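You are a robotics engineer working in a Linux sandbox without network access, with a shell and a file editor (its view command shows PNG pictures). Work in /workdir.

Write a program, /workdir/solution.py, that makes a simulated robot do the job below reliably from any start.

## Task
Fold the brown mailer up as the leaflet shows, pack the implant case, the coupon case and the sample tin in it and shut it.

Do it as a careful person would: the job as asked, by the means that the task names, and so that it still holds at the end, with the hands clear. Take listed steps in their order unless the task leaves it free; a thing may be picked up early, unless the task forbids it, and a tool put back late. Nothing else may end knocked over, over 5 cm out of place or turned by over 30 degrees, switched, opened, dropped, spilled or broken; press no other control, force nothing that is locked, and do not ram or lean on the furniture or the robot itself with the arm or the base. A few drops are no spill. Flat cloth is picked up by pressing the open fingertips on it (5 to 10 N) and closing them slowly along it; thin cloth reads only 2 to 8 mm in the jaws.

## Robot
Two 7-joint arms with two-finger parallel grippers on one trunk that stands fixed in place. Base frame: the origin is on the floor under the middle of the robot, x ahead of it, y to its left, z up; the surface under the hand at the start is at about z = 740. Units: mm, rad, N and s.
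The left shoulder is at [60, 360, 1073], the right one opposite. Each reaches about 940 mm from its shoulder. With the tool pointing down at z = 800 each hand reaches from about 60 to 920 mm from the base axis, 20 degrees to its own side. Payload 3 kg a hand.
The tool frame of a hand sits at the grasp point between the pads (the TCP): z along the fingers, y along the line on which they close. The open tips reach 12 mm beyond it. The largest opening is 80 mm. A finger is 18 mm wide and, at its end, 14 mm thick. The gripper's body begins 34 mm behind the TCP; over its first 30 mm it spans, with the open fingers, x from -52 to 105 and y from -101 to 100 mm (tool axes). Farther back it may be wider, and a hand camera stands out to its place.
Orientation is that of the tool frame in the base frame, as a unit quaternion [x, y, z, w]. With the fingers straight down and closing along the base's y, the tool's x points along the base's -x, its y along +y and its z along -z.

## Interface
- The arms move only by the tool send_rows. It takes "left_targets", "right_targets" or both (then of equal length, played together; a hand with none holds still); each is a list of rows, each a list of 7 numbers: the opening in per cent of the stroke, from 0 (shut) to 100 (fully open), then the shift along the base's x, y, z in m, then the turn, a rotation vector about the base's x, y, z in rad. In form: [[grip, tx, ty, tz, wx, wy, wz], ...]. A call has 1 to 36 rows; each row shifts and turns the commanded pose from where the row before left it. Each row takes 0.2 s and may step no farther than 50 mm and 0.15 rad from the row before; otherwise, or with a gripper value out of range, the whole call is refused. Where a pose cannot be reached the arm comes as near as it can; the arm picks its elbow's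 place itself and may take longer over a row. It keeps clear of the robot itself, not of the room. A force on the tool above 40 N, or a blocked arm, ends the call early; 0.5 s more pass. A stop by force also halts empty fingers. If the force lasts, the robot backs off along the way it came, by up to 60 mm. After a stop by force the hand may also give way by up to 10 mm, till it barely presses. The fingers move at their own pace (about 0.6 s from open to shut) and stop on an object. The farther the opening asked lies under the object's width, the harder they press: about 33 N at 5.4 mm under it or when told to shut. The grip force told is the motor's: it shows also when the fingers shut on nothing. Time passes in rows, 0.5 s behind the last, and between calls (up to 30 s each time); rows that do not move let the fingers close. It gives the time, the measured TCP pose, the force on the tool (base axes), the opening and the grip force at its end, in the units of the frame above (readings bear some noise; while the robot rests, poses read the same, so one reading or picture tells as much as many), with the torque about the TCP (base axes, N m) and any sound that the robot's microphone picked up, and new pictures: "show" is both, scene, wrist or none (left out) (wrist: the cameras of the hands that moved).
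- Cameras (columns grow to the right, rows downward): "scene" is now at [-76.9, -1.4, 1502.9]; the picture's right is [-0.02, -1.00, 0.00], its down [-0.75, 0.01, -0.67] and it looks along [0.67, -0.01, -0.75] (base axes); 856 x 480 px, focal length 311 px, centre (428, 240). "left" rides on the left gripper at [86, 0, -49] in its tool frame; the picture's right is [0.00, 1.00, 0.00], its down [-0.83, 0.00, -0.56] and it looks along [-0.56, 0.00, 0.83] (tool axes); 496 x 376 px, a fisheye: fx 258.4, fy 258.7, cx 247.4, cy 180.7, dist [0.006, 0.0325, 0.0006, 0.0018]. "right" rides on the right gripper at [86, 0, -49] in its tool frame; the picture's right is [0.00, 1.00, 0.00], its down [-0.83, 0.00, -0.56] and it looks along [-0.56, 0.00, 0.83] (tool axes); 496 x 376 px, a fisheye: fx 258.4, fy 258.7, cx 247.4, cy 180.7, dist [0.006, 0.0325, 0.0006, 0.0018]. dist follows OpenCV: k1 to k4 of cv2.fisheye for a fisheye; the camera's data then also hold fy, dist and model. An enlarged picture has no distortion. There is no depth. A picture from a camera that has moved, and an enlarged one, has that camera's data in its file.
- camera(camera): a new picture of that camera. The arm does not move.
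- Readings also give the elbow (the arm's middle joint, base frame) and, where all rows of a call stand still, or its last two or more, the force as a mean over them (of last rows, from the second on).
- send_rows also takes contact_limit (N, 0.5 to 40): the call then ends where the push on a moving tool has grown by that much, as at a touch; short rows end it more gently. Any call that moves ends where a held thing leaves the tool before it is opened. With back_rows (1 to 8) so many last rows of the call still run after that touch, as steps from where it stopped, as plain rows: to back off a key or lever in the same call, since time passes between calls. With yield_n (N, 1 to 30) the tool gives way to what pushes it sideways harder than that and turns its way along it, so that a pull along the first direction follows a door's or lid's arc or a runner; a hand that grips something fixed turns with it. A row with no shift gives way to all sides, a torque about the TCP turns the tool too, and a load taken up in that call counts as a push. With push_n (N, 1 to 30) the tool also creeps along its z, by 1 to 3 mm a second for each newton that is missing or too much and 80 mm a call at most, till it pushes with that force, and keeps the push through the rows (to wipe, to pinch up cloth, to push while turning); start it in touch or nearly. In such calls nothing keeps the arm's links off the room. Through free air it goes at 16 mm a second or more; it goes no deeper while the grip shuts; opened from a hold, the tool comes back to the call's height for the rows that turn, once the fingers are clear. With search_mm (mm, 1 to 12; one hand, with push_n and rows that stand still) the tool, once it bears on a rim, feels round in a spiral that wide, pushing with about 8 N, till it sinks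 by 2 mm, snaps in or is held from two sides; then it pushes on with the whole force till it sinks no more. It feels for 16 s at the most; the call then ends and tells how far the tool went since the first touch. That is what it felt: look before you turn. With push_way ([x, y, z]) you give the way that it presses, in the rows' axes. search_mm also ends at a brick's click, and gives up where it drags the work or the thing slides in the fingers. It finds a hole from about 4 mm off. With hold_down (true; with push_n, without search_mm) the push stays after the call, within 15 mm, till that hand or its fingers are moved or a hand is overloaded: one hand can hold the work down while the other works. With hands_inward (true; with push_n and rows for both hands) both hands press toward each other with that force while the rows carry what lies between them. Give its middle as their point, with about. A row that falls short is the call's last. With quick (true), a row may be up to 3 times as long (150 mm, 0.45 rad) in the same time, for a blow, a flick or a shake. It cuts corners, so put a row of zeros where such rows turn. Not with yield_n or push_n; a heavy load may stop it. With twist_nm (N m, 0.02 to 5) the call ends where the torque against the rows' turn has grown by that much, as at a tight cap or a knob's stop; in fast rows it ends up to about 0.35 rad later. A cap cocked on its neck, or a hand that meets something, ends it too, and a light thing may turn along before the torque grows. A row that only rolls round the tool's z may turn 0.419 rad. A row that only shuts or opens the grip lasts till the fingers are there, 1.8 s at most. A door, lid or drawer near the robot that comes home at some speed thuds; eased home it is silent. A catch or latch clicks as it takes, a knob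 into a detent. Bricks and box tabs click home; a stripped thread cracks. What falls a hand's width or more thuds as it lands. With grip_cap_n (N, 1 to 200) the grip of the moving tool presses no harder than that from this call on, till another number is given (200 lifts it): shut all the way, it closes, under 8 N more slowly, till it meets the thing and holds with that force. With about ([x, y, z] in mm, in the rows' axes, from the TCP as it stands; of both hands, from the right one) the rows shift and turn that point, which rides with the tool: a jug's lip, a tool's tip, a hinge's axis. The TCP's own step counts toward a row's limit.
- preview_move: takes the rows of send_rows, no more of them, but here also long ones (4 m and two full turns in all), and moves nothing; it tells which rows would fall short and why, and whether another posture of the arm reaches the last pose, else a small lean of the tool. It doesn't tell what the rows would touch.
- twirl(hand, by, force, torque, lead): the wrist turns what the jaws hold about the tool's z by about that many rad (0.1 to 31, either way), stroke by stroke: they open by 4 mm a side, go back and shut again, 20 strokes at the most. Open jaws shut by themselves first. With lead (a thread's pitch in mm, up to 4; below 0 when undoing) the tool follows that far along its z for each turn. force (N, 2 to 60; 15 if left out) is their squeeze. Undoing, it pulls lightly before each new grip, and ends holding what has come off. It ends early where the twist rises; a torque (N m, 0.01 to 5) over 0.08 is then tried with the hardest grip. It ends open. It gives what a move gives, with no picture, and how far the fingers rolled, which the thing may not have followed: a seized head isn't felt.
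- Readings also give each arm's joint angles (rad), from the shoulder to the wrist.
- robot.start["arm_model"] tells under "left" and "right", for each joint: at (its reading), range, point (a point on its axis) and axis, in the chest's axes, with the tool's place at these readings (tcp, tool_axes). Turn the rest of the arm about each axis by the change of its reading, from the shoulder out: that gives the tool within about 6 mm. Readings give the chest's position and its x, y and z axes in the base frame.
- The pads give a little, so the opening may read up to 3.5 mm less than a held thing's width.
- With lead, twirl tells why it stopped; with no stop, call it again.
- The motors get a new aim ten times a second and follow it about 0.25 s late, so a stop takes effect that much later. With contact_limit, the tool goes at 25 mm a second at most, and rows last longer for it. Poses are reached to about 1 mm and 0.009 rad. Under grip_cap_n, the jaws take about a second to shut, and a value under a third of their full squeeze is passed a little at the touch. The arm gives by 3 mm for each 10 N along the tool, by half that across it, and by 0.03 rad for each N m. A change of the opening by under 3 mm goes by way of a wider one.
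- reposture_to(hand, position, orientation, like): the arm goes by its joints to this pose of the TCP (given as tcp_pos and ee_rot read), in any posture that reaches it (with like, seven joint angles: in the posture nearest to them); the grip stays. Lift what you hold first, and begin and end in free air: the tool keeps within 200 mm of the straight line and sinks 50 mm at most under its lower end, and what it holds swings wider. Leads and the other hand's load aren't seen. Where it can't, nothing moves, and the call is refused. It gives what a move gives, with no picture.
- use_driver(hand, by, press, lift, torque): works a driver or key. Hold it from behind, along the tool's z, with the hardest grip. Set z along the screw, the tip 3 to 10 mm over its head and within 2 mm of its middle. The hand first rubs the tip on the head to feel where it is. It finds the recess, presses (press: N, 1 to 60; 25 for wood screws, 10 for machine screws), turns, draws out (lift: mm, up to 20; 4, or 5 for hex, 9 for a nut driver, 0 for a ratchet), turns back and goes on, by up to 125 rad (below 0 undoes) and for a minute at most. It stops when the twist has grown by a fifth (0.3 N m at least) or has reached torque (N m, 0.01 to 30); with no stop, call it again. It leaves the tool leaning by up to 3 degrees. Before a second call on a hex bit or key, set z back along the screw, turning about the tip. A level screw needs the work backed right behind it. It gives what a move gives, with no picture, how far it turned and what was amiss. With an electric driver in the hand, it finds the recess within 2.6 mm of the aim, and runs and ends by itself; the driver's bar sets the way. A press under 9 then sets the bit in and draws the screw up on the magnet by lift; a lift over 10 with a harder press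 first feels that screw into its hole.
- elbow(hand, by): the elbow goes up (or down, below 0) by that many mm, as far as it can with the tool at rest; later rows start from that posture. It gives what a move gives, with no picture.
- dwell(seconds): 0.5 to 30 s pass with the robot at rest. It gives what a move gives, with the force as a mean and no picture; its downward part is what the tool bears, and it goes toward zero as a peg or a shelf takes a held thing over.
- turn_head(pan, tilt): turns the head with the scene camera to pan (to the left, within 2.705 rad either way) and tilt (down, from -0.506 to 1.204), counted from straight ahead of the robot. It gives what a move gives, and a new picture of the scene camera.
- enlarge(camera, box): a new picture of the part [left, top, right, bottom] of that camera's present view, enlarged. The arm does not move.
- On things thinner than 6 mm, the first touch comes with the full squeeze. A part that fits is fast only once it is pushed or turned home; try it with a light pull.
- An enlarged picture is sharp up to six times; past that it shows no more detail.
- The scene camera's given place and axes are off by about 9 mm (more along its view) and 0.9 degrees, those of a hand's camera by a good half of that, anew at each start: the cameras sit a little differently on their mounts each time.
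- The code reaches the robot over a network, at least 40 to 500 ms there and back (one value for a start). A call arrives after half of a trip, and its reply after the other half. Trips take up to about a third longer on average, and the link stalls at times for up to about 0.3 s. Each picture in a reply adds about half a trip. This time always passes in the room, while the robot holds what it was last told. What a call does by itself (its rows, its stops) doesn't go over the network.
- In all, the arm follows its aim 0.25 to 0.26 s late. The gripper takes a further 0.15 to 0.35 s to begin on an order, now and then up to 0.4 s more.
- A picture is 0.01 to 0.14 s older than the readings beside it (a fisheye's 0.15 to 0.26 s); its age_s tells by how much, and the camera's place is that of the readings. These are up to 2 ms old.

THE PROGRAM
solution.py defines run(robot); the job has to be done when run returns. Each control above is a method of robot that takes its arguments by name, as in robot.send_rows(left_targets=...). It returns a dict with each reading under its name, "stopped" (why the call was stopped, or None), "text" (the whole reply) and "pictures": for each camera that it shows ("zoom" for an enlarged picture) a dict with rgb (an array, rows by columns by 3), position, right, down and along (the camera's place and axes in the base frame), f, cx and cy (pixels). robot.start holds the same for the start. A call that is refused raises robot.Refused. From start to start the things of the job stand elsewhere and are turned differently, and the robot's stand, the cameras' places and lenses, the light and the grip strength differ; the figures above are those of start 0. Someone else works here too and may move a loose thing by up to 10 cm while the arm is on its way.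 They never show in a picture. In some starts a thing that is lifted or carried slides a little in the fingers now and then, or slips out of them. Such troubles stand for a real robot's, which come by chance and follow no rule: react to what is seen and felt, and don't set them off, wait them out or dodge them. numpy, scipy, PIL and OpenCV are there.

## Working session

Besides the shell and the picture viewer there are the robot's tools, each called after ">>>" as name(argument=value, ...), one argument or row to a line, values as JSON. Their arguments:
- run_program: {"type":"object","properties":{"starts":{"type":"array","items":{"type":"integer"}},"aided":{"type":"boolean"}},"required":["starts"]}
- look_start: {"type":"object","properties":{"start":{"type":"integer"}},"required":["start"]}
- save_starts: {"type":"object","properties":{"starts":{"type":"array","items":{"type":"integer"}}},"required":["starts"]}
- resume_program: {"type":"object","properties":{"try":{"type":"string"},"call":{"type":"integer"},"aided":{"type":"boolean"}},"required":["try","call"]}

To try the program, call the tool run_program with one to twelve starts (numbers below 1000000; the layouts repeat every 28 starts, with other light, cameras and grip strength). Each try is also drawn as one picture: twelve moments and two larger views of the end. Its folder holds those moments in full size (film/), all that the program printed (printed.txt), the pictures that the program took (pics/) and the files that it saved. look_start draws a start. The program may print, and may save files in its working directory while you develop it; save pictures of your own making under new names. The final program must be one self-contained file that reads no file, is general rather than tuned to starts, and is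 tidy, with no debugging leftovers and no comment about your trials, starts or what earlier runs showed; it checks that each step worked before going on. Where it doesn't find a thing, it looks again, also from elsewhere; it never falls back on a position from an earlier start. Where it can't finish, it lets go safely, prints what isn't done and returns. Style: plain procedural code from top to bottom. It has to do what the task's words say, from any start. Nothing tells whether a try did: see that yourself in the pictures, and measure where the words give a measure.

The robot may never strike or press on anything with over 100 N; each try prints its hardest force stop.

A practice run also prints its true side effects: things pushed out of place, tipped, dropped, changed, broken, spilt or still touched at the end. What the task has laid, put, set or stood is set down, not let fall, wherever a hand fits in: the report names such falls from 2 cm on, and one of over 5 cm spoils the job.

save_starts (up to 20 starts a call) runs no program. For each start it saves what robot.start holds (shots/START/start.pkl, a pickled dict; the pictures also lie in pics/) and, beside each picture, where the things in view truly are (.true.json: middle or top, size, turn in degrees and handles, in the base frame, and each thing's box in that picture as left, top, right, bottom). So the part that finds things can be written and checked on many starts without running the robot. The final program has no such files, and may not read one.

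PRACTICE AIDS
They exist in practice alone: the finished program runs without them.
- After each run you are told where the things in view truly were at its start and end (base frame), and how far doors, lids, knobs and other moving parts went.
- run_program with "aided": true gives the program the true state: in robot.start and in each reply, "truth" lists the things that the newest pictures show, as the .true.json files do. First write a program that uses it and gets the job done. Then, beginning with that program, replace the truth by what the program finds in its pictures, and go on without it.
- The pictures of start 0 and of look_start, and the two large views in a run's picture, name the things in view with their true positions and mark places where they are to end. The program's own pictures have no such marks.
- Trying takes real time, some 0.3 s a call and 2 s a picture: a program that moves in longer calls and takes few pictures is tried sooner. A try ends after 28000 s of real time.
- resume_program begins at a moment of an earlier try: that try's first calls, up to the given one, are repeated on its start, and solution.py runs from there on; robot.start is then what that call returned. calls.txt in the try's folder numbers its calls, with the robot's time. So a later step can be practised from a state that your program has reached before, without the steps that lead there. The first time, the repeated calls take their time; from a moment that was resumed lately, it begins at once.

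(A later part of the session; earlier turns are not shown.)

```bash
cd /workdir; cat dev/steps.py dev/steps2.py
```

```text
def flap_up(h, az, hinge, L, side, final=112, lean=15):
    """friction-lift the flap whose hinge lies `hinge` from the middle toward azimuth az"""
    o = A(np.cos(np.radians(az)), np.sin(np.radians(az))); s = A(-o[1], o[0]) * side
    def W(r, z, l=0):
        R = tool(az, l, az); return tip((*(o * (hinge + r) + s), z), R), R
    goto(h, *W(L + 16, 100), 0); move(h, W(L + 16, 8), step=25); touch(h, 2)
    edge_lift(h, o, L, inB(pose(h)[0])[:2] @ o - hinge - L - 9); repb('lift')
    move(h, W(L + 20, 36), W(L + 20, 8), step=15); see('stage1', 200, (*(o * hinge), 20))
    k = L / 62
    move(h, W(L + 16, 4), W(L + 7, 4), W(L + 1, 16 * k), W(L - 7 * k, 27 * k), W(40 * k, 38 * k, lean / 2), W(11, 42 * k, lean),
         W(10.5 + 44 * k * np.cos(np.radians(final)), 44 * k * np.sin(np.radians(final)), lean), step=6); repb('in')
    move(h, W(L, 48, lean), W(L, 130, 0), step=20); see('stage2', 200, (*(o * hinge), 20))
def pinch_wall(h, v, sgn, ang, L, cam, u=0, z=34):
    """pinch an upright-ish wall whose hinge is at v and that leans toward sgn*v"""
    R = tool(cam); d = sgn * max(0, L * np.cos(np.radians(ang)) - 22)
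    goto(h, tip((u, v + d, 130), R), R, 100)
    move(h, (tip((u, v + d, z), R), R, 100, 25), (tip((u, v, z), R), R, 60, 4), (tip((u, v, z), R), R, 0)); grip(h, 0); repb('pinch')
def carry_over(h, top=156):
    p, R = aim(h); off = inB(p) - A(0, 220, 1.5)
    def P(b, l, extra=0):
        q = on('Lid', 0, 220, {'B': b, 'Lid': l}); d = q - A(0, 51.5, 1.5)
        return (B(*(q + off + extra * d / np.linalg.norm(d))), R)
    def go(*pts):
        play({h: [P(*w) for w in pts]}); repb(str(pts[-1])); look(260, (0, 80, 80))
    go(*[(b, 0, 1.5) for b in range(4, 41, 4)])
    go(*[(b, 0, 1.5) for b in range(44, 77, 4)])
    go(*[(b, 0, 1) for b in range(72, 23, -6)])
    go((30, -10), (36, -20), (42, -28), (50, -36), (60, -45))
    go(*[(b, -45 - (b - 60) * 0.3) for b in range(66, 121, 6)])
    go(*[(b, -45 - (b - 60) * 0.3) for b in range(126, top + 1, 6)])
    go(*[(b, -40) for b in (150, 140, 130, 120, 110, 100, 90)])
    grip(h, 60, 4); raw(h, [[0, 0, 15]] * 4); see('free')
def both(paths, **kw): return play(paths, **kw)
def cage(c1, yaw1=-90):
    c0, Rb0 = S['c'].copy(), S['Rb']; yaw0 = Rb0.as_euler('xyz', degrees=True)[2]; d = 1 if yaw0 > yaw1 else -1
    def W(h, c, z):
        s = -SIDE[h]; R = tool(0 if s > 0 else 180); return tip((s * (146.4 + c), -s * d * (66.5 + c), z), R), R
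    for h in SIDE: goto(h, *W(h, 8, 100), 0)
    play({h: route(h, [W(h, 8, 6)], 25) for h in SIDE})
    for h in SIDE: touch(h, 2)
    repb('down'); z = {h: aim(h)[0][2] - ZT - 12.3 + 0.9 for h in SIDE}; print(z)
    play({h: route(h, [W(h, 1, z[h])], 3) for h in SIDE}); repb('caged')
    n = int(max(abs(yaw1 - yaw0) / 3, np.linalg.norm(c1 - c0) / 8)) + 1; P = {h: [] for h in SIDE}
    for k in range(1, n + 1):
        S['c'] = c0 + (c1 - c0) * k / n; S['Rb'] = Rz(yaw0 + (yaw1 - yaw0) * k / n)
        for h in SIDE: P[h].append(W(h, 2, z[h]))
    play(P); repb('moved')
    play({h: route(h, [W(h, 5, z[h]), W(h, 5, 100)], 25) for h in SIDE})
def azv(az): return A(np.cos(np.radians(az)), np.sin(np.radians(az)), 0)
UP = A(0, 0, 1)
def lean_on(h, o, N):
    way = Bv(*-o).tolist()
    for i in range(6):
        raw(h, [[0, 0, 0]] * 5, push_n=N, push_way=way)
        if force(h) @ o > 0.7 * N: break
    repb('load'); return way
def pry(h, az, hinge, L, side, N=5, top=80):
    o = azv(az); s = A(-o[1], o[0], 0) * side; R = tool(az + 180)
    goto(h, tip(o * (hinge + L + 16) + s + UP * 100, R), R, 0); move(h, (tip(o * (hinge + L + 14) + s + UP * 6, R), R), step=25); settle(h, 0.8)
    repb('low'); way = lean_on(h, o, N)
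    p, R = aim(h); E0 = inB(p + R.apply([9, 0, 10.3]))
    def W(z, lam, over=0):
        R = tool(az + 180, lam, az)
        return tip(E0 + o * (np.sqrt(L * L - z * z) - L - over) + UP * z, R, (9, 0, 10.3)), R
    play({h: [W(z, l) for z, l in ((3, 3), (7, 7), (12, 11), (18, 12), (25, 12), (32, 12), (40, 12))]}, push_n=N, push_way=way); repb('lift')
    E0 = E0 + o * (o @ (inB(aim(h)[0]) - inB(W(40, 12)[0])))
    play({h: [W(z, 12, min(3, (z - 40) / 7)) for z in range(50, top + 1, 10)] + [W(top - 5, 12, -5), W(top - 10, 8, -20), W(top, 3, -40)]}); repb('pried')
    see('', 260, (0, 120, 40))
def pad(az, cam, lean, w):
    R = tool(cam, lean, az); s = np.sign(R.apply([0, 1, 0]) @ Bv(*azv(az)))
    return R, s
def tipz(h): p, R = pose(h); return (p + R.apply([0, 0, 12.3]))[2] - ZT
def cage(c1, yaw1=-90):
    c0, Rb0 = S['c'].copy(), S['Rb']; yaw0 = Rb0.as_euler('xyz', degrees=True)[2]; d = 1 if yaw0 > yaw1 else -1
    def W(h, c, z):
        s = -SIDE[h]; R = tool(0 if s > 0 else 180); return tip((s * (146.4 + c), -s * d * (66.5 + c), z), R), R
    for h in SIDE: goto(h, *W(h, 8, 100), 0)
    play({h: route(h, [W(h, 8, 8)], 25) for h in SIDE})
    z = {h: 2.0 for h in SIDE}
    def level(c):
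        for i in range(3):
            play({h: route(h, [W(h, c, z[h])], 2) for h in SIDE})
            e = {h: 1.4 - tipz(h) for h in SIDE}
            if max(map(abs, e.values())) < 0.35: break
            for h in SIDE: z[h] += 0.8 * e[h]
        repb('level')
    level(8); level(2)
    n = int(max(abs(yaw1 - yaw0) / 1.5, np.linalg.norm(c1 - c0) / 4)) + 1; P = {h: [] for h in SIDE}
    for k in range(1, n + 1):
        S['c'] = c0 + (c1 - c0) * k / n; S['Rb'] = Rz(yaw0 + (yaw1 - yaw0) * k / n)
        for h in SIDE: P[h].append(W(h, 2, z[h]))
        if k % 12 == 0 or k == n:
            play(P); repb('moved'); P = {h: [] for h in SIDE}
            for h in SIDE: z[h] += 0.7 * (1.4 - tipz(h))
    play({h: route(h, [W(h, 3, z[h] + 6), W(h, 5, 100)], 25) for h in SIDE})
def settle(h, z):
    for i in range(5):
        e = z - tipz(h)
        if abs(e) < 0.3: break
        n = int(abs(e) / 1.5) + 1; raw(h, [[0, 0, 0.9 * e / n]] * n)
def padpose(P, az, cam, lam, d, w=80):
    R, s = pad(az, cam, lam, w); return tip(A(*P), R, (0, s * w / 2, 12.3 - d)), R
def seesaw(edge, u=-25):
    ve = inB(A(edge, S['c'][1], ZT))[1]; print('edge v', ve)
    def Wa(lean, tilt, z=0):
        R, s = pad(-90, 0, lean, 80); t = np.radians(tilt); r = ve + 111
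        return tip((u, ve - r * np.cos(t), 3 + z - r * np.sin(t)), R, (0, s * 54, 12.3)), R
    goto('left', *padpose((u, 288, 120), 90, 180, 12, 0), 100); goto('right', *Wa(16, 0, 100), 100)
    play({'left': route('left', [padpose((u, 290, 12), 90, 180, 12, 0)], 20), 'right': route('right', [Wa(16, 0, 5)], 20)})
    play({'right': [Wa(16, t) for t in (-4, 0, 3, 6, 9, 12, 14)]}); repb('pressed'); see('', 260, (0, 80, 40), False)
    move('left', padpose((u, 281, 12), 90, 180, 12, 0), padpose((u, 273, 12), 90, 180, 12, 0), step=2.5); repb('in'); see('', 260, (0, 80, 40), False)
    play({'right': [Wa(l, t) for l, t in ((12, 13), (8, 10), (5, 7), (2, 3), (0, 0), (-1.5, -3))]}); repb('rocked'); see('', 260, (0, 80, 40), False)
    touch('right', 20, hold_down=True); repb('held'); see('', 260, (0, 80, 40), True)
    p, R = aim('left'); s = pad(90, 180, 12, 80)[1]; E = inB(p + R.apply([0, s * 40, 12.3 - 20])); print('edge', E)
    H = A(0, 51.5, 1.5); r = np.hypot(*(E - H)[1:]); t0 = np.degrees(np.arctan2(*(E - H)[:0:-1]))
    def P(t):
        q = r - min(4, (t - t0) * 0.25); return H + A(u, q * np.cos(np.radians(t)), q * np.sin(np.radians(t)))
    play({'left': [padpose(P(t), 90, 180, 12, 20) for t in np.arange(t0 + 2, 30, 2.5)]}); repb('30'); see('', 260, (0, 120, 60), False)
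    play({'left': [padpose(P(t), 90, 180, 12 * (65 - t) / 35, 20) for t in np.arange(30, 66, 5)]}); repb('65'); see('', 260, (0, 80, 100), False)
    move('left', padpose(P(45) + (0, 8, 0), 90, 180, 0, 20), padpose(P(30) + (0, 12, 10), 90, 180, 0, 0), padpose(P(30) + (0, 12, 80), 90, 180, 0, 0), step=15); see('free', 260, (0, 80, 100))
def tool2(cam, lu=0, lv=0):
    """camera side at azimuth cam; the body leans toward +u by lu, then toward +v by lv"""
    return S['Rb'] * Rx(-lv) * Ry(lu) * Rz(cam - 180) * DOWN
def padat(P, R, az, d, w):
    """the pad of the finger on side az touches P at d from its tip"""
    s = np.sign(R.apply([0, 1, 0]) @ Bv(*azv(az)))
    return tip(A(*P), R, (0, s * w / 2, 12.3 - d)), R, w / 0.8
def side_holder(h, u=155, N=25, lean=18, g=75):
    s = -SIDE[h]; R = tool2(0 if s > 0 else 180, s * lean)
    goto(h, tip((s * u, 0, 120), R), R, g); move(h, (tip((s * u, 0, 11), R), R), step=25); hold(h, N); repb('holder')
def front_wall(h='left', u=60, top=155):
    R = tool2(180, -8, -22)
    def E(t, r=69): t = np.radians(t); return A(u, -51.5 - r * np.cos(t), 1.5 + r * np.sin(t))
    goto(h, *padat(E(0) + (0, -14, 110), R, -90, 22, 80)[:2], 100)
    move(h, padat(E(0) + (0, -14, 30), R, -90, 22, 80), step=25); move(h, padat(E(0) + (0, -12, 0), R, -90, 22, 80), padat(E(0) + (0, -2, 0), R, -90, 22, 80), step=8); repb('at edge')
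    play({h: [padat(E(t, 71 - min(3, t / 12)), R, -90, 22, 80) for t in range(3, 43, 3)]}); repb('42'); see('', 220, (0, -20, 30), False)
    play({h: [padat(E(t), R, -90, 20, 80) for t in range(48, 111, 6)]}); repb('108'); see('', 220, (0, -20, 30), False)
    def T(t, r=50):
        n = A(0, -np.sin(np.radians(t)), -np.cos(np.radians(t)))
        return padat(E(t, r) + 1.5 * n, R, -90, 0, 80)
    play({h: [T(t) for t in range(114, top + 1, 6)] + [T(top)]}); repb('top'); see('', 220, (0, -20, 30), False)
    play({h: [T(t) for t in range(top - 10, 70, -10)]}); raw(h, [[0, 0, 25]] * 4); see('free', 220, (0, -20, 30), False)
def tuck_pose(b, l, d, u, r=38, lu=-5):
    """hand that pinches the tuck r from its crease; d is the tuck's direction"""
    R = tool2(180, lu, 90 - d); t = np.radians(d)
    return B(*(on('Lid', u, 220, {'B': b, 'Lid': l}) + r * A(0, np.cos(t), np.sin(t)))), R
def raise_back(h='left', u=30, b0=19):
    def E(t, r=230.5): t = np.radians(t); return A(u, 51.5 + r * np.cos(t), 1.5 + r * np.sin(t))
    def P(t, r, d=24): return padat(E(t, r), tool2(180, -5, 12 * min(1, (90 - t) / 40)), 90, d, 80)
    p, R, g = P(b0, 244)
    goto(h, p + (0, 0, 70), R, 100); move(h, (p, R), step=20)
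    play({h: [P(b0, 238), P(b0, 233)] + [P(t, 231 - min(3, (t - b0) / 5)) for t in np.arange(b0 + 3, 91, 4)] + [P(90, 228)]}); repb('90'); see('', 260, (0, 50, 120), False)
    R = tool2(180, -5, 0)
    play({h: [padat(E(90), R, 90, 36, w) for w in (80, 60, 40, 20, 3)] + [tuck_pose(90, 0, 90, u) + (0,)] * 3}); repb('pinched'); see('', 260, (0, 50, 120), False)
def chain_to(h, u, a, b, n):
    play({h: [tuck_pose(*(A(*a) + (A(*b) - A(*a)) * k / n), u) for k in range(1, n + 1)]}); repb(str(b)); see('', 260, (0, 80, 100), False)
def grasp_on(panel, u, v, az, ang, flip=False, back=0):
    """hand lying in the panel's plane, its wrist toward azimuth az of the flat blank"""
    Q, t = frames(ang)[panel]; z = -azv(az); y = UP * (-1 if flip else 1)
    R = S['Rb'] * Rot.from_matrix(Q @ np.c_[np.cross(y, z), y, z])
    return B(*(Q @ (A(u, v, 1.5) - back * z) + t)), R
def dwell(s): return call('dwell', seconds=s)
def raise_back(h='left', u=30, b0=19):
    def E(t, r=230.5): t = np.radians(t); return A(u, 51.5 + r * np.cos(t), 1.5 + r * np.sin(t))
    def P(t, r, d=24): return padat(E(t, r), tool2(180, -5, 12 * min(1, (90 - t) / 40)), 90, d, 80)
    p, R, g = P(b0, 244)
    goto(h, p + (0, 0, 70), R, 100); move(h, (p, R), step=20)
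    play({h: [P(b0, 238), P(b0, 233)] + [P(t, 231 - min(3, (t - b0) / 5)) for t in np.arange(b0 + 3, 91, 4)] + [P(90, 228)]}); dwell(3); repb('90'); see('', 260, (0, 50, 120), False)
    play({h: [P(t, 229) for t in range(84, 38, -7)]}); raw(h, [[0, 0, 20]] * 4); see('free', 260, (0, 50, 120), False)
def lid_back(h='left', b0=48):
    def G(b, l, back=0): return grasp_on('Lid', -85, 205, 140, {'B': b, 'Lid': l}, True, back)
    goto(h, *G(b0, 0, 110), 100); move(h, G(b0, 0), step=20); see('astride', 260, (0, 80, 80), False); grip(h, 0, 5); repb('pinched')
    W = [(b0, 0), (b0 + 7, -25), (75, -50), (110, -80), (135, -100), (146, -108), (87, -61)]
    for a, b in zip(W, W[1:]):
        n = int(np.abs(A(*a) - b).max() / 3.5) + 2
        play({h: [G(*(A(*a) + (A(*b) - A(*a)) * k / n)) for k in range(1, n + 1)]}); repb(str(b)); see('', 260, (0, 80, 80), False)
        if b[0] == 146: dwell(4)
    grip(h, 60, 4); move(h, G(87, -61, 110), step=20); see('free', 260, (0, 80, 80), False)
EAR = [(130, 88, 48), (130, 58, 48), (123, 30, 47), (108, 16, 44), (90, 18, 41), (80, 27, 40), (75, 38, 40), (73, 46, 40)]
def ear(h, t, first=False):
    s = -SIDE[h]; R = tool2(-90); W = lambda p, dz=0: (tip((s * p[0], t * p[1], p[2] + dz), R), R)
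    if first: goto(h, *W(EAR[0], 110), 0)
    move(h, W(EAR[0], 70), W(EAR[0]), step=20)
    for p in EAR[1:]: move(h, W(p), step=6); repb(str(p), h[0]); see('', 200, (0, 0, 40), False)
    move(h, W((82, 20, 44)), W((106, 12, 48)), W((126, 20, 52)), step=10); move(h, W((126, 20, 118)), step=20); see('free', 200, (0, 0, 40), False)
def ear_pose(s, t, u, v, va, z):
    """outer finger at (u, v), inner finger at va, for the corner (s, t)"""
    psi = np.arcsin((v - va) / 94); c = A(s * (u - 47 * np.cos(psi)), t * (v + va) / 2, z)
    R = tool2(-90 + s * t * np.degrees(psi)); return tip(c, R), R
EAR = [(128, 93, 35, 46), (128, 84, 50, 46), (128, 60, 50, 46), (124, 38, 50, 46), (110, 22, 50, 44), (92, 20, 46, 42), (78, 28, 44, 42), (69, 38, 44, 42)]
def ear(h, t, first=False):
    s = -SIDE[h]; W = lambda p, dz=0: ear_pose(s, t, *p[:3], p[3] + dz)
    if first: goto(h, *W(EAR[0], 110), 100)
    move(h, W(EAR[0], 70), W(EAR[0]), step=20)
    for p in EAR[1:]:
        r = move(h, W(p), step=6); repb(str(p), h[0]); see('', 200, (0, 0, 40), False)
        if r['stopped']: raise SystemExit
    dwell(2)
    move(h, W((80, 24, 38, 44)), W((104, 16, 34, 46)), W((124, 20, 30, 50)), step=10); move(h, W((124, 20, 30, 116)), step=20); see('free', 200, (0, 0, 40), False)
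def turned(pose_, P, axis, deg):
    Q = Rot.from_rotvec(np.radians(deg) * Bv(*axis)); c = B(*P)
    return c + Q.apply(pose_[0] - c), Q * pose_[1]
def wall_grip(s, f=90, u=55, r=52):
    R = tool2(0 if s > 0 else 180, s * 28); return turned((B(s * u, -51.5, 1.5 + r), R), (0, -51.5, 1.5), (1, 0, 0), 90 - f)
def pinch_front(h, f):
    s = -SIDE[h]; p, R = wall_grip(s, f); back = R.apply([0, 0, -1])
    goto(h, p + 90 * back + (0, 0, 40), R, 100); move(h, (p + 60 * back, R), (p, R), step=20); grip(h, 0, 5); repb('pinch')
    play({h: [wall_grip(s, a) for a in np.linspace(f, 90, 8)]}); see('upright', 220, (0, 0, 40), False)
def side_lift(h):
    s = -SIDE[h]; g = other(h); p0 = aim(g); az = 0 if s > 0 else 180
    roll = lambda a: turned(p0, (-s * 93.5, 0, 0), (0, -s, 0), a)
    play({g: [roll(a) for a in (2, 4, 6, 8, 10)]}); repb('rolled'); see('', 300, (0, 0, 40), False)
    def E(o, r=145): t = np.radians(o); return A(s * (93.5 + r * np.cos(t)), 0, 1.5 + r * np.sin(t))
    def P(o, r, d=22): return padat(E(o, r), tool2(-90, s * 15 * min(1, (90 - o) / 40)), az, d, 80)
    p, R, _ = P(16, 165); goto(h, p + (0, 0, 90), R, 100); move(h, (p, R), step=20); move(h, P(18, 152), P(20, 146), step=4); repb('ramp')
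    play({h: [P(o, 145) for o in np.linspace(22, 40, 8)], g: [roll(a) for a in np.linspace(9, 0, 8)]}); repb('40'); see('', 300, (0, 0, 40), False)
    touch(g, 10, hold_down=True); repb('held'); see('', 300, (0, 0, 40), True)
    play({h: [P(o, 143) for o in np.linspace(44, 94, 12)]}); repb('94'); see('', 300, (0, 0, 40), False)
    play({h: [P(o, 143) for o in np.linspace(88, 40, 7)]}); raw(h, [[0, 0, 20]] * 3); see('free', 300, (0, 0, 40), False)
def side_roll(h, o0):
    s = -SIDE[h]; R = tool2(-90)
    def K(u, z, w): return tip((s * (u + w / 2), 0, z), R), R, w / 0.8
    def E(o, d=18): t = np.radians(o); return K(93.5 + 145 * np.cos(t) + 16, 1.5 + 145 * np.sin(t) - d, 46)
    def F(phi, r): t = np.radians(phi); return K(90 - r * np.sin(t) + 5 * np.cos(t) + 14, 70 + r * np.cos(t) + 4 * np.sin(t), 46)
    def G(psi, r): t = np.radians(psi); u = 86.7 - r * np.cos(t) - 1.5 * np.sin(t); return K(u, 70.5 - r * np.sin(t) + 1.5 * np.cos(t), 95.5 - u)
    p = E(o0 - 12)[0]; move(h, (p + (0, 0, 75), R, 57), (p, R), step=20)
    def go(tag, path):
        r = play({h: path}); repb(tag); see('', 220, (s * 60, 0, 40), False)
        if r['stopped']: raise SystemExit
    go('up', [E(o) for o in np.arange(o0 - 8, 91, 4)])
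    go('45', [F(a, 55) for a in range(5, 46, 7)]); go('90', [F(a, 52) for a in range(50, 91, 8)])
    go('down 40', [G(a, 36) for a in range(0, 41, 8)]); go('down 70', [G(a, 40) for a in range(46, 71, 6)])
    go('down 88', [G(a, 42) for a in range(74, 89, 4)])
    go('squeeze', [G(90, 42)[:2] + (0,)] * 5)
    go('open', [G(90, 42)[:2] + (45,)] * 4); raw(h, [[0, 0, 20]] * 5); see('free', 220, (0, 0, 40), False)
def play0(paths, **kw): return _play(paths, **kw)
_play = play
def play(paths, **kw):
    import re
    for k in range(6):
        fine = {}
        for h in paths:
            fine[h], last = [], aim(h)
            for w in paths[h]: fine[h] += [x + tuple(w[2:3]) for x in line(last[0], last[1], w[0], w[1], 45, 0.14)]; last = w
        n = max(map(len, fine.values())); done = 0
        for i in range(0, n, 36):
            r = _play({h: (p[i:i + 36] or p[-1:]) for h, p in fine.items()}, **kw)
            if r['stopped']: break
        if not r['stopped'] or 'left the tool' not in r['text']: return r
        done = i + int(re.search(r'stopped in row (\d+)', r['text']).group(1)) - 1 if 'stopped in row' in r['text'] else n
        paths = {h: (p[done:] or p[-1:]) for h, p in fine.items()}
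    return r
def posture(h, p, R, tilts=(20, 10, 30, 40, 0)):
    best = None
    for k, tilt in enumerate(tilts):
        for q7 in (-2.4, -0.8, 0.8):
            q = ik(h, p, R, A(0.2, 0.3, 0.2, 2.0, 0, 1.0, q7), np.radians(tilt))
            if q is None: continue
            cost = 0.05 * k + np.sum(np.maximum(0, 0.6 - margin(h, q)) ** 2) * 4 + 0.05 * (q[0] ** 2 + q[2] ** 2) + 0.1 * q[4] ** 2 + 2 * max(0, 0.3 - q[5])
            if best is None or cost < best[0]: best = cost, q
    return None if best is None else best[1]
_goto2 = goto
def goto(h, p, R, grip=None):
    r = _goto2(h, p, R, grip)
    if np.linalg.norm(pose(h)[0] - p) > 8: repb('GOTO FAILED'); raise SystemExit
    return r
def jq(h): return np.round(joints(h), 1).tolist()
def front_wall(h='left', u=60, top=156):
    R = tool2(180, -8, -22)
    def E(t, r=69): t = np.radians(t); return A(u, -51.5 - r * np.cos(t), 1.5 + r * np.sin(t))
    goto(h, *padat(E(0) + (0, -14, 110), R, -90, 22, 80)[:2], 100)
    move(h, padat(E(0) + (0, -14, 30), R, -90, 22, 80), step=25); move(h, padat(E(0) + (0, -12, 0), R, -90, 22, 80), padat(E(0) + (0, -2, 0), R, -90, 22, 80), step=8)
    play({h: [padat(E(t, 71 - min(3, t / 12)), R, -90, 22, 80) for t in range(3, 43, 3)]}); repb('42')
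    def T(t, r=54):
        n = A(0, -np.sin(np.radians(t)), -np.cos(np.radians(t)))
        return padat(E(t, r) + 1.5 * n, R, -90, 0, 80)
    play({h: [padat(E(t), R, -90, 20, 80) for t in range(48, 111, 6)] + [T(t) for t in range(114, 139, 6)]}); repb('138')
    for t in range(144, 170, 3):
        play({h: [T(t)] * 2}); repb('t%d' % t, 'l'); see('', 220, (0, -20, 30), False)
        if np.linalg.norm(force(h)) > 17: break
    play({h: [T(t) for t in range(top - 10, 80, -10)]}); raw(h, [[0, 0, 25]] * 4); see('free', 220, (0, -20, 30), True)
def lid_back(h='left', b0=46):
    def G(b, l, back=0): return grasp_on('Lid', -85, 205, 140, {'B': b, 'Lid': l}, True, back)
    goto(h, *G(b0, 0, 110), 100); move(h, G(b0, 0), step=20); grip(h, 0, 5); repb('pinched'); print(jq(h))
    W = [(b0, 0), (b0 + 7, -25), (75, -50), (110, -80), (135, -100), (144, -106), (87, -61)]
    for a, b in zip(W, W[1:]):
        n = int(np.abs(A(*a) - b).max() / 3.5) + 2
        play({h: [G(*(A(*a) + (A(*b) - A(*a)) * k / n)) for k in range(1, n + 1)]}); repb(str(b)); see('', 260, (0, 80, 80), False)
    grip(h, 60, 4); move(h, G(87, -61, 110), step=20); see('free', 260, (0, 80, 80), True)
def let_go(h, z=150):
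    p, R = aim(h); move(h, (p + (0, 0, 15), R), step=5); rise(h, z)
def carry(h, to, f=80):
    s = -SIDE[h]; R = tool2(0 if s > 0 else 180)
    def W(a): return B(s * 35, -51.5 - 56 * np.cos(np.radians(a)), 57), R
    goto(h, W(f)[0] + (0, 0, 80), R, 100); move(h, W(f), step=20); move(h, W(90) + (30,), step=3); grip(h, 0, 4); repb('pinch')
    let_go(other(h)); home(other(h))
    c0 = S['c']; S['c'] = A(*to, ZT); S['Rb'] = Rz(-90); R = tool2(0 if s > 0 else 180)
    move(h, W(90), step=8); grip(h, 60, 4); rise(h, 150); see('carried', 260, (0, 40, 40), False)
def side_holder(h, u=155, N=25, lean=18, g=75):
    s = -SIDE[h]; R = tool2(0 if s > 0 else 180, s * lean)
    goto(h, tip((s * u, 0, 120), R), R, g); move(h, (tip((s * u, 0, 9), R), R), step=25); hold(h, N); repb('holder'); print(jq(h))
EARS = [(131, 78, 48, 38), (128, 60, 48, 38), (124, 38, 48, 38), (110, 22, 48, 38), (92, 20, 46, 38), (78, 28, 44, 38), (69, 38, 44, 38)]
def ear(h, t, first=False):
    s = -SIDE[h]; W = lambda p, dz=0: ear_pose(s, t, *p[:3], p[3] + dz)
    start = [(160, 94, 39, 46), (160, 94, 63, 38), (134, 94, 63, 38)] if t > 0 else [(131, 104, 39, 38)]
    if first: goto(h, *W(start[0], 110), 100)
    move(h, W(start[0], 80), W(start[0]), step=20)
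    for p in start[1:] + EARS:
        r = move(h, W(p), step=6); repb(str(p), h[0]); see('', 200, (0, 0, 40), False)
        if r['stopped']: raise SystemExit
    move(h, W((80, 24, 38, 40)), W((104, 16, 34, 44)), W((124, 20, 30, 50)), step=10); move(h, W((124, 20, 30, 126)), step=20); see('free', 200, (0, 0, 40), True); print(jq(h))
def postures(h, p, R):
    found = []
    for tilt in (0, 10, 20, 30, 40, 50):
        for q7 in (-2.4, -0.8, 0.8):
            q = ik(h, p, R, A(0.2, 0.3, 0.2, 2.0, 0, 1.0, q7), np.radians(tilt))
            if q is None or any(np.abs(q - k).max() < 0.1 for _, k in found): continue
            room = gap(q, joints('right')) if h == 'left' else gap(joints('left'), q)
            cost = ((tilt - 25) / 60) ** 2 + np.sum(np.maximum(0, 0.6 - margin(h, q)) ** 2) * 4 + 0.05 * (q[0] ** 2 + q[2] ** 2) + 0.05 * q[4] ** 2 + 2 * max(0, 0.3 - q[5]) + max(0, 40 - room) / 40
            found.append((cost, q))
    return [q for _, q in sorted(found, key=lambda f: f[0])]
def goto(h, p, R, grip=None):
    if 'arm' not in S: arm_setup(S['robot'].start if 'arm_model' in S['robot'].start else ARM0)
    if grip is not None and grip != S['grip'][h]:
        S['grip'][h] = grip; raw(h, [[0, 0, 0]])
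    for like in [{'like': q.tolist()} for q in postures(h, p, R)[:4]] + [{}]:
        try: r = call('reposture_to', hand=h, position=[float(x) for x in p], orientation=R.as_quat().tolist(), **like)
        except S['robot'].Refused as e: print('   refused', h, np.round(like.get('like', 0), 1).tolist()); continue
        if np.linalg.norm(pose(h)[0] - p) < 8: S.setdefault('aim', {})[h] = (A(*p), R); return r
        repb('GOTO SHORT'); sync(h)
    raise SystemExit
def let_go(h, z=150):
    raw(h, [[0, 0, 0]] * 4, push_n=1, push_way=[0, 0, -1]); repb('eased', h[0]); raw(h, [[0, 0, 1.5], [0, 0, 3], [0, 0, 8]]); rise(h, z)
SAFE = 240
def reach(h, p, R, g=None, z=SAFE):
    rise(h, z); q = A(p[0], p[1], max(p[2], ZT + z)); goto(h, q, R, g)
    if q[2] > p[2]: move(h, (p, R), step=35)
def home(h): reach(h, A(430, SIDE[h] * 400, ZT + SAFE + 20), DOWN)
_play2 = play
def play(paths, **kw):
    r = _play2(paths, **kw)
    if r['stopped'] and 'contact_limit' not in kw or 'out of reach' in r['text']: see('abort', 260, (0, 40, 40), False); raise SystemExit
    return r
def carry(h, to, f=86):
    s = -SIDE[h]; R = tool2(0 if s > 0 else 180)
    def W(a): return B(s * 35, -51.5 - 56 * np.cos(np.radians(a)), 57), R
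    reach(h, *W(f), 100); move(h, W(90) + (30,), step=3); grip(h, 0, 4); repb('pinch')
    let_go(other(h)); home(other(h))
    S['c'] = A(*to, ZT); S['Rb'] = Rz(-90); R = tool2(0 if s > 0 else 180)
    move(h, W(90), step=8); grip(h, 60, 4); rise(h, 150); see('carried', 260, (0, 40, 40), False)
def side_holder(h, u=155, N=25, lean=18, g=75):
    s = -SIDE[h]; R = tool2(0 if s > 0 else 180, s * lean)
    reach(h, tip((s * u, 0, 30), R), R, g); move(h, (tip((s * u, 0, 8), R), R), step=10); hold(h, N); repb('holder'); print(jq(h))
EARS = [(131, 80, 48, 36), (128, 60, 48, 38), (124, 38, 48, 38), (110, 22, 48, 38), (92, 20, 46, 38), (78, 28, 44, 38), (69, 38, 44, 38)]
def ear(h, t, first=False, show=True):
    s = -SIDE[h]; W = lambda p, dz=0: ear_pose(s, t, *p[:3], p[3] + dz)
    start = [(162, 101, 39, 50), (162, 101, 66, 34), (134, 101, 66, 34)] if t > 0 else [(131, 104, 39, 36)]
    if first: reach(h, *W(start[0], 80), 100)
    move(h, W(start[0], 80), W(start[0]), step=20)
    if show:
        for p in start[1:] + EARS: move(h, W(p), step=6); repb(str(p), h[0]); see('', 200, (0, 0, 40), False)
    else: move(h, *[W(p) for p in start[1:] + EARS], step=6); repb('over', h[0]); see('', 200, (0, 0, 40), False)
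    move(h, W((80, 24, 38, 40)), W((104, 16, 34, 44)), W((124, 20, 30, 50)), step=10); move(h, W((124, 20, 30, 126)), step=20); see('free', 200, (0, 0, 40), True); print(jq(h))
```

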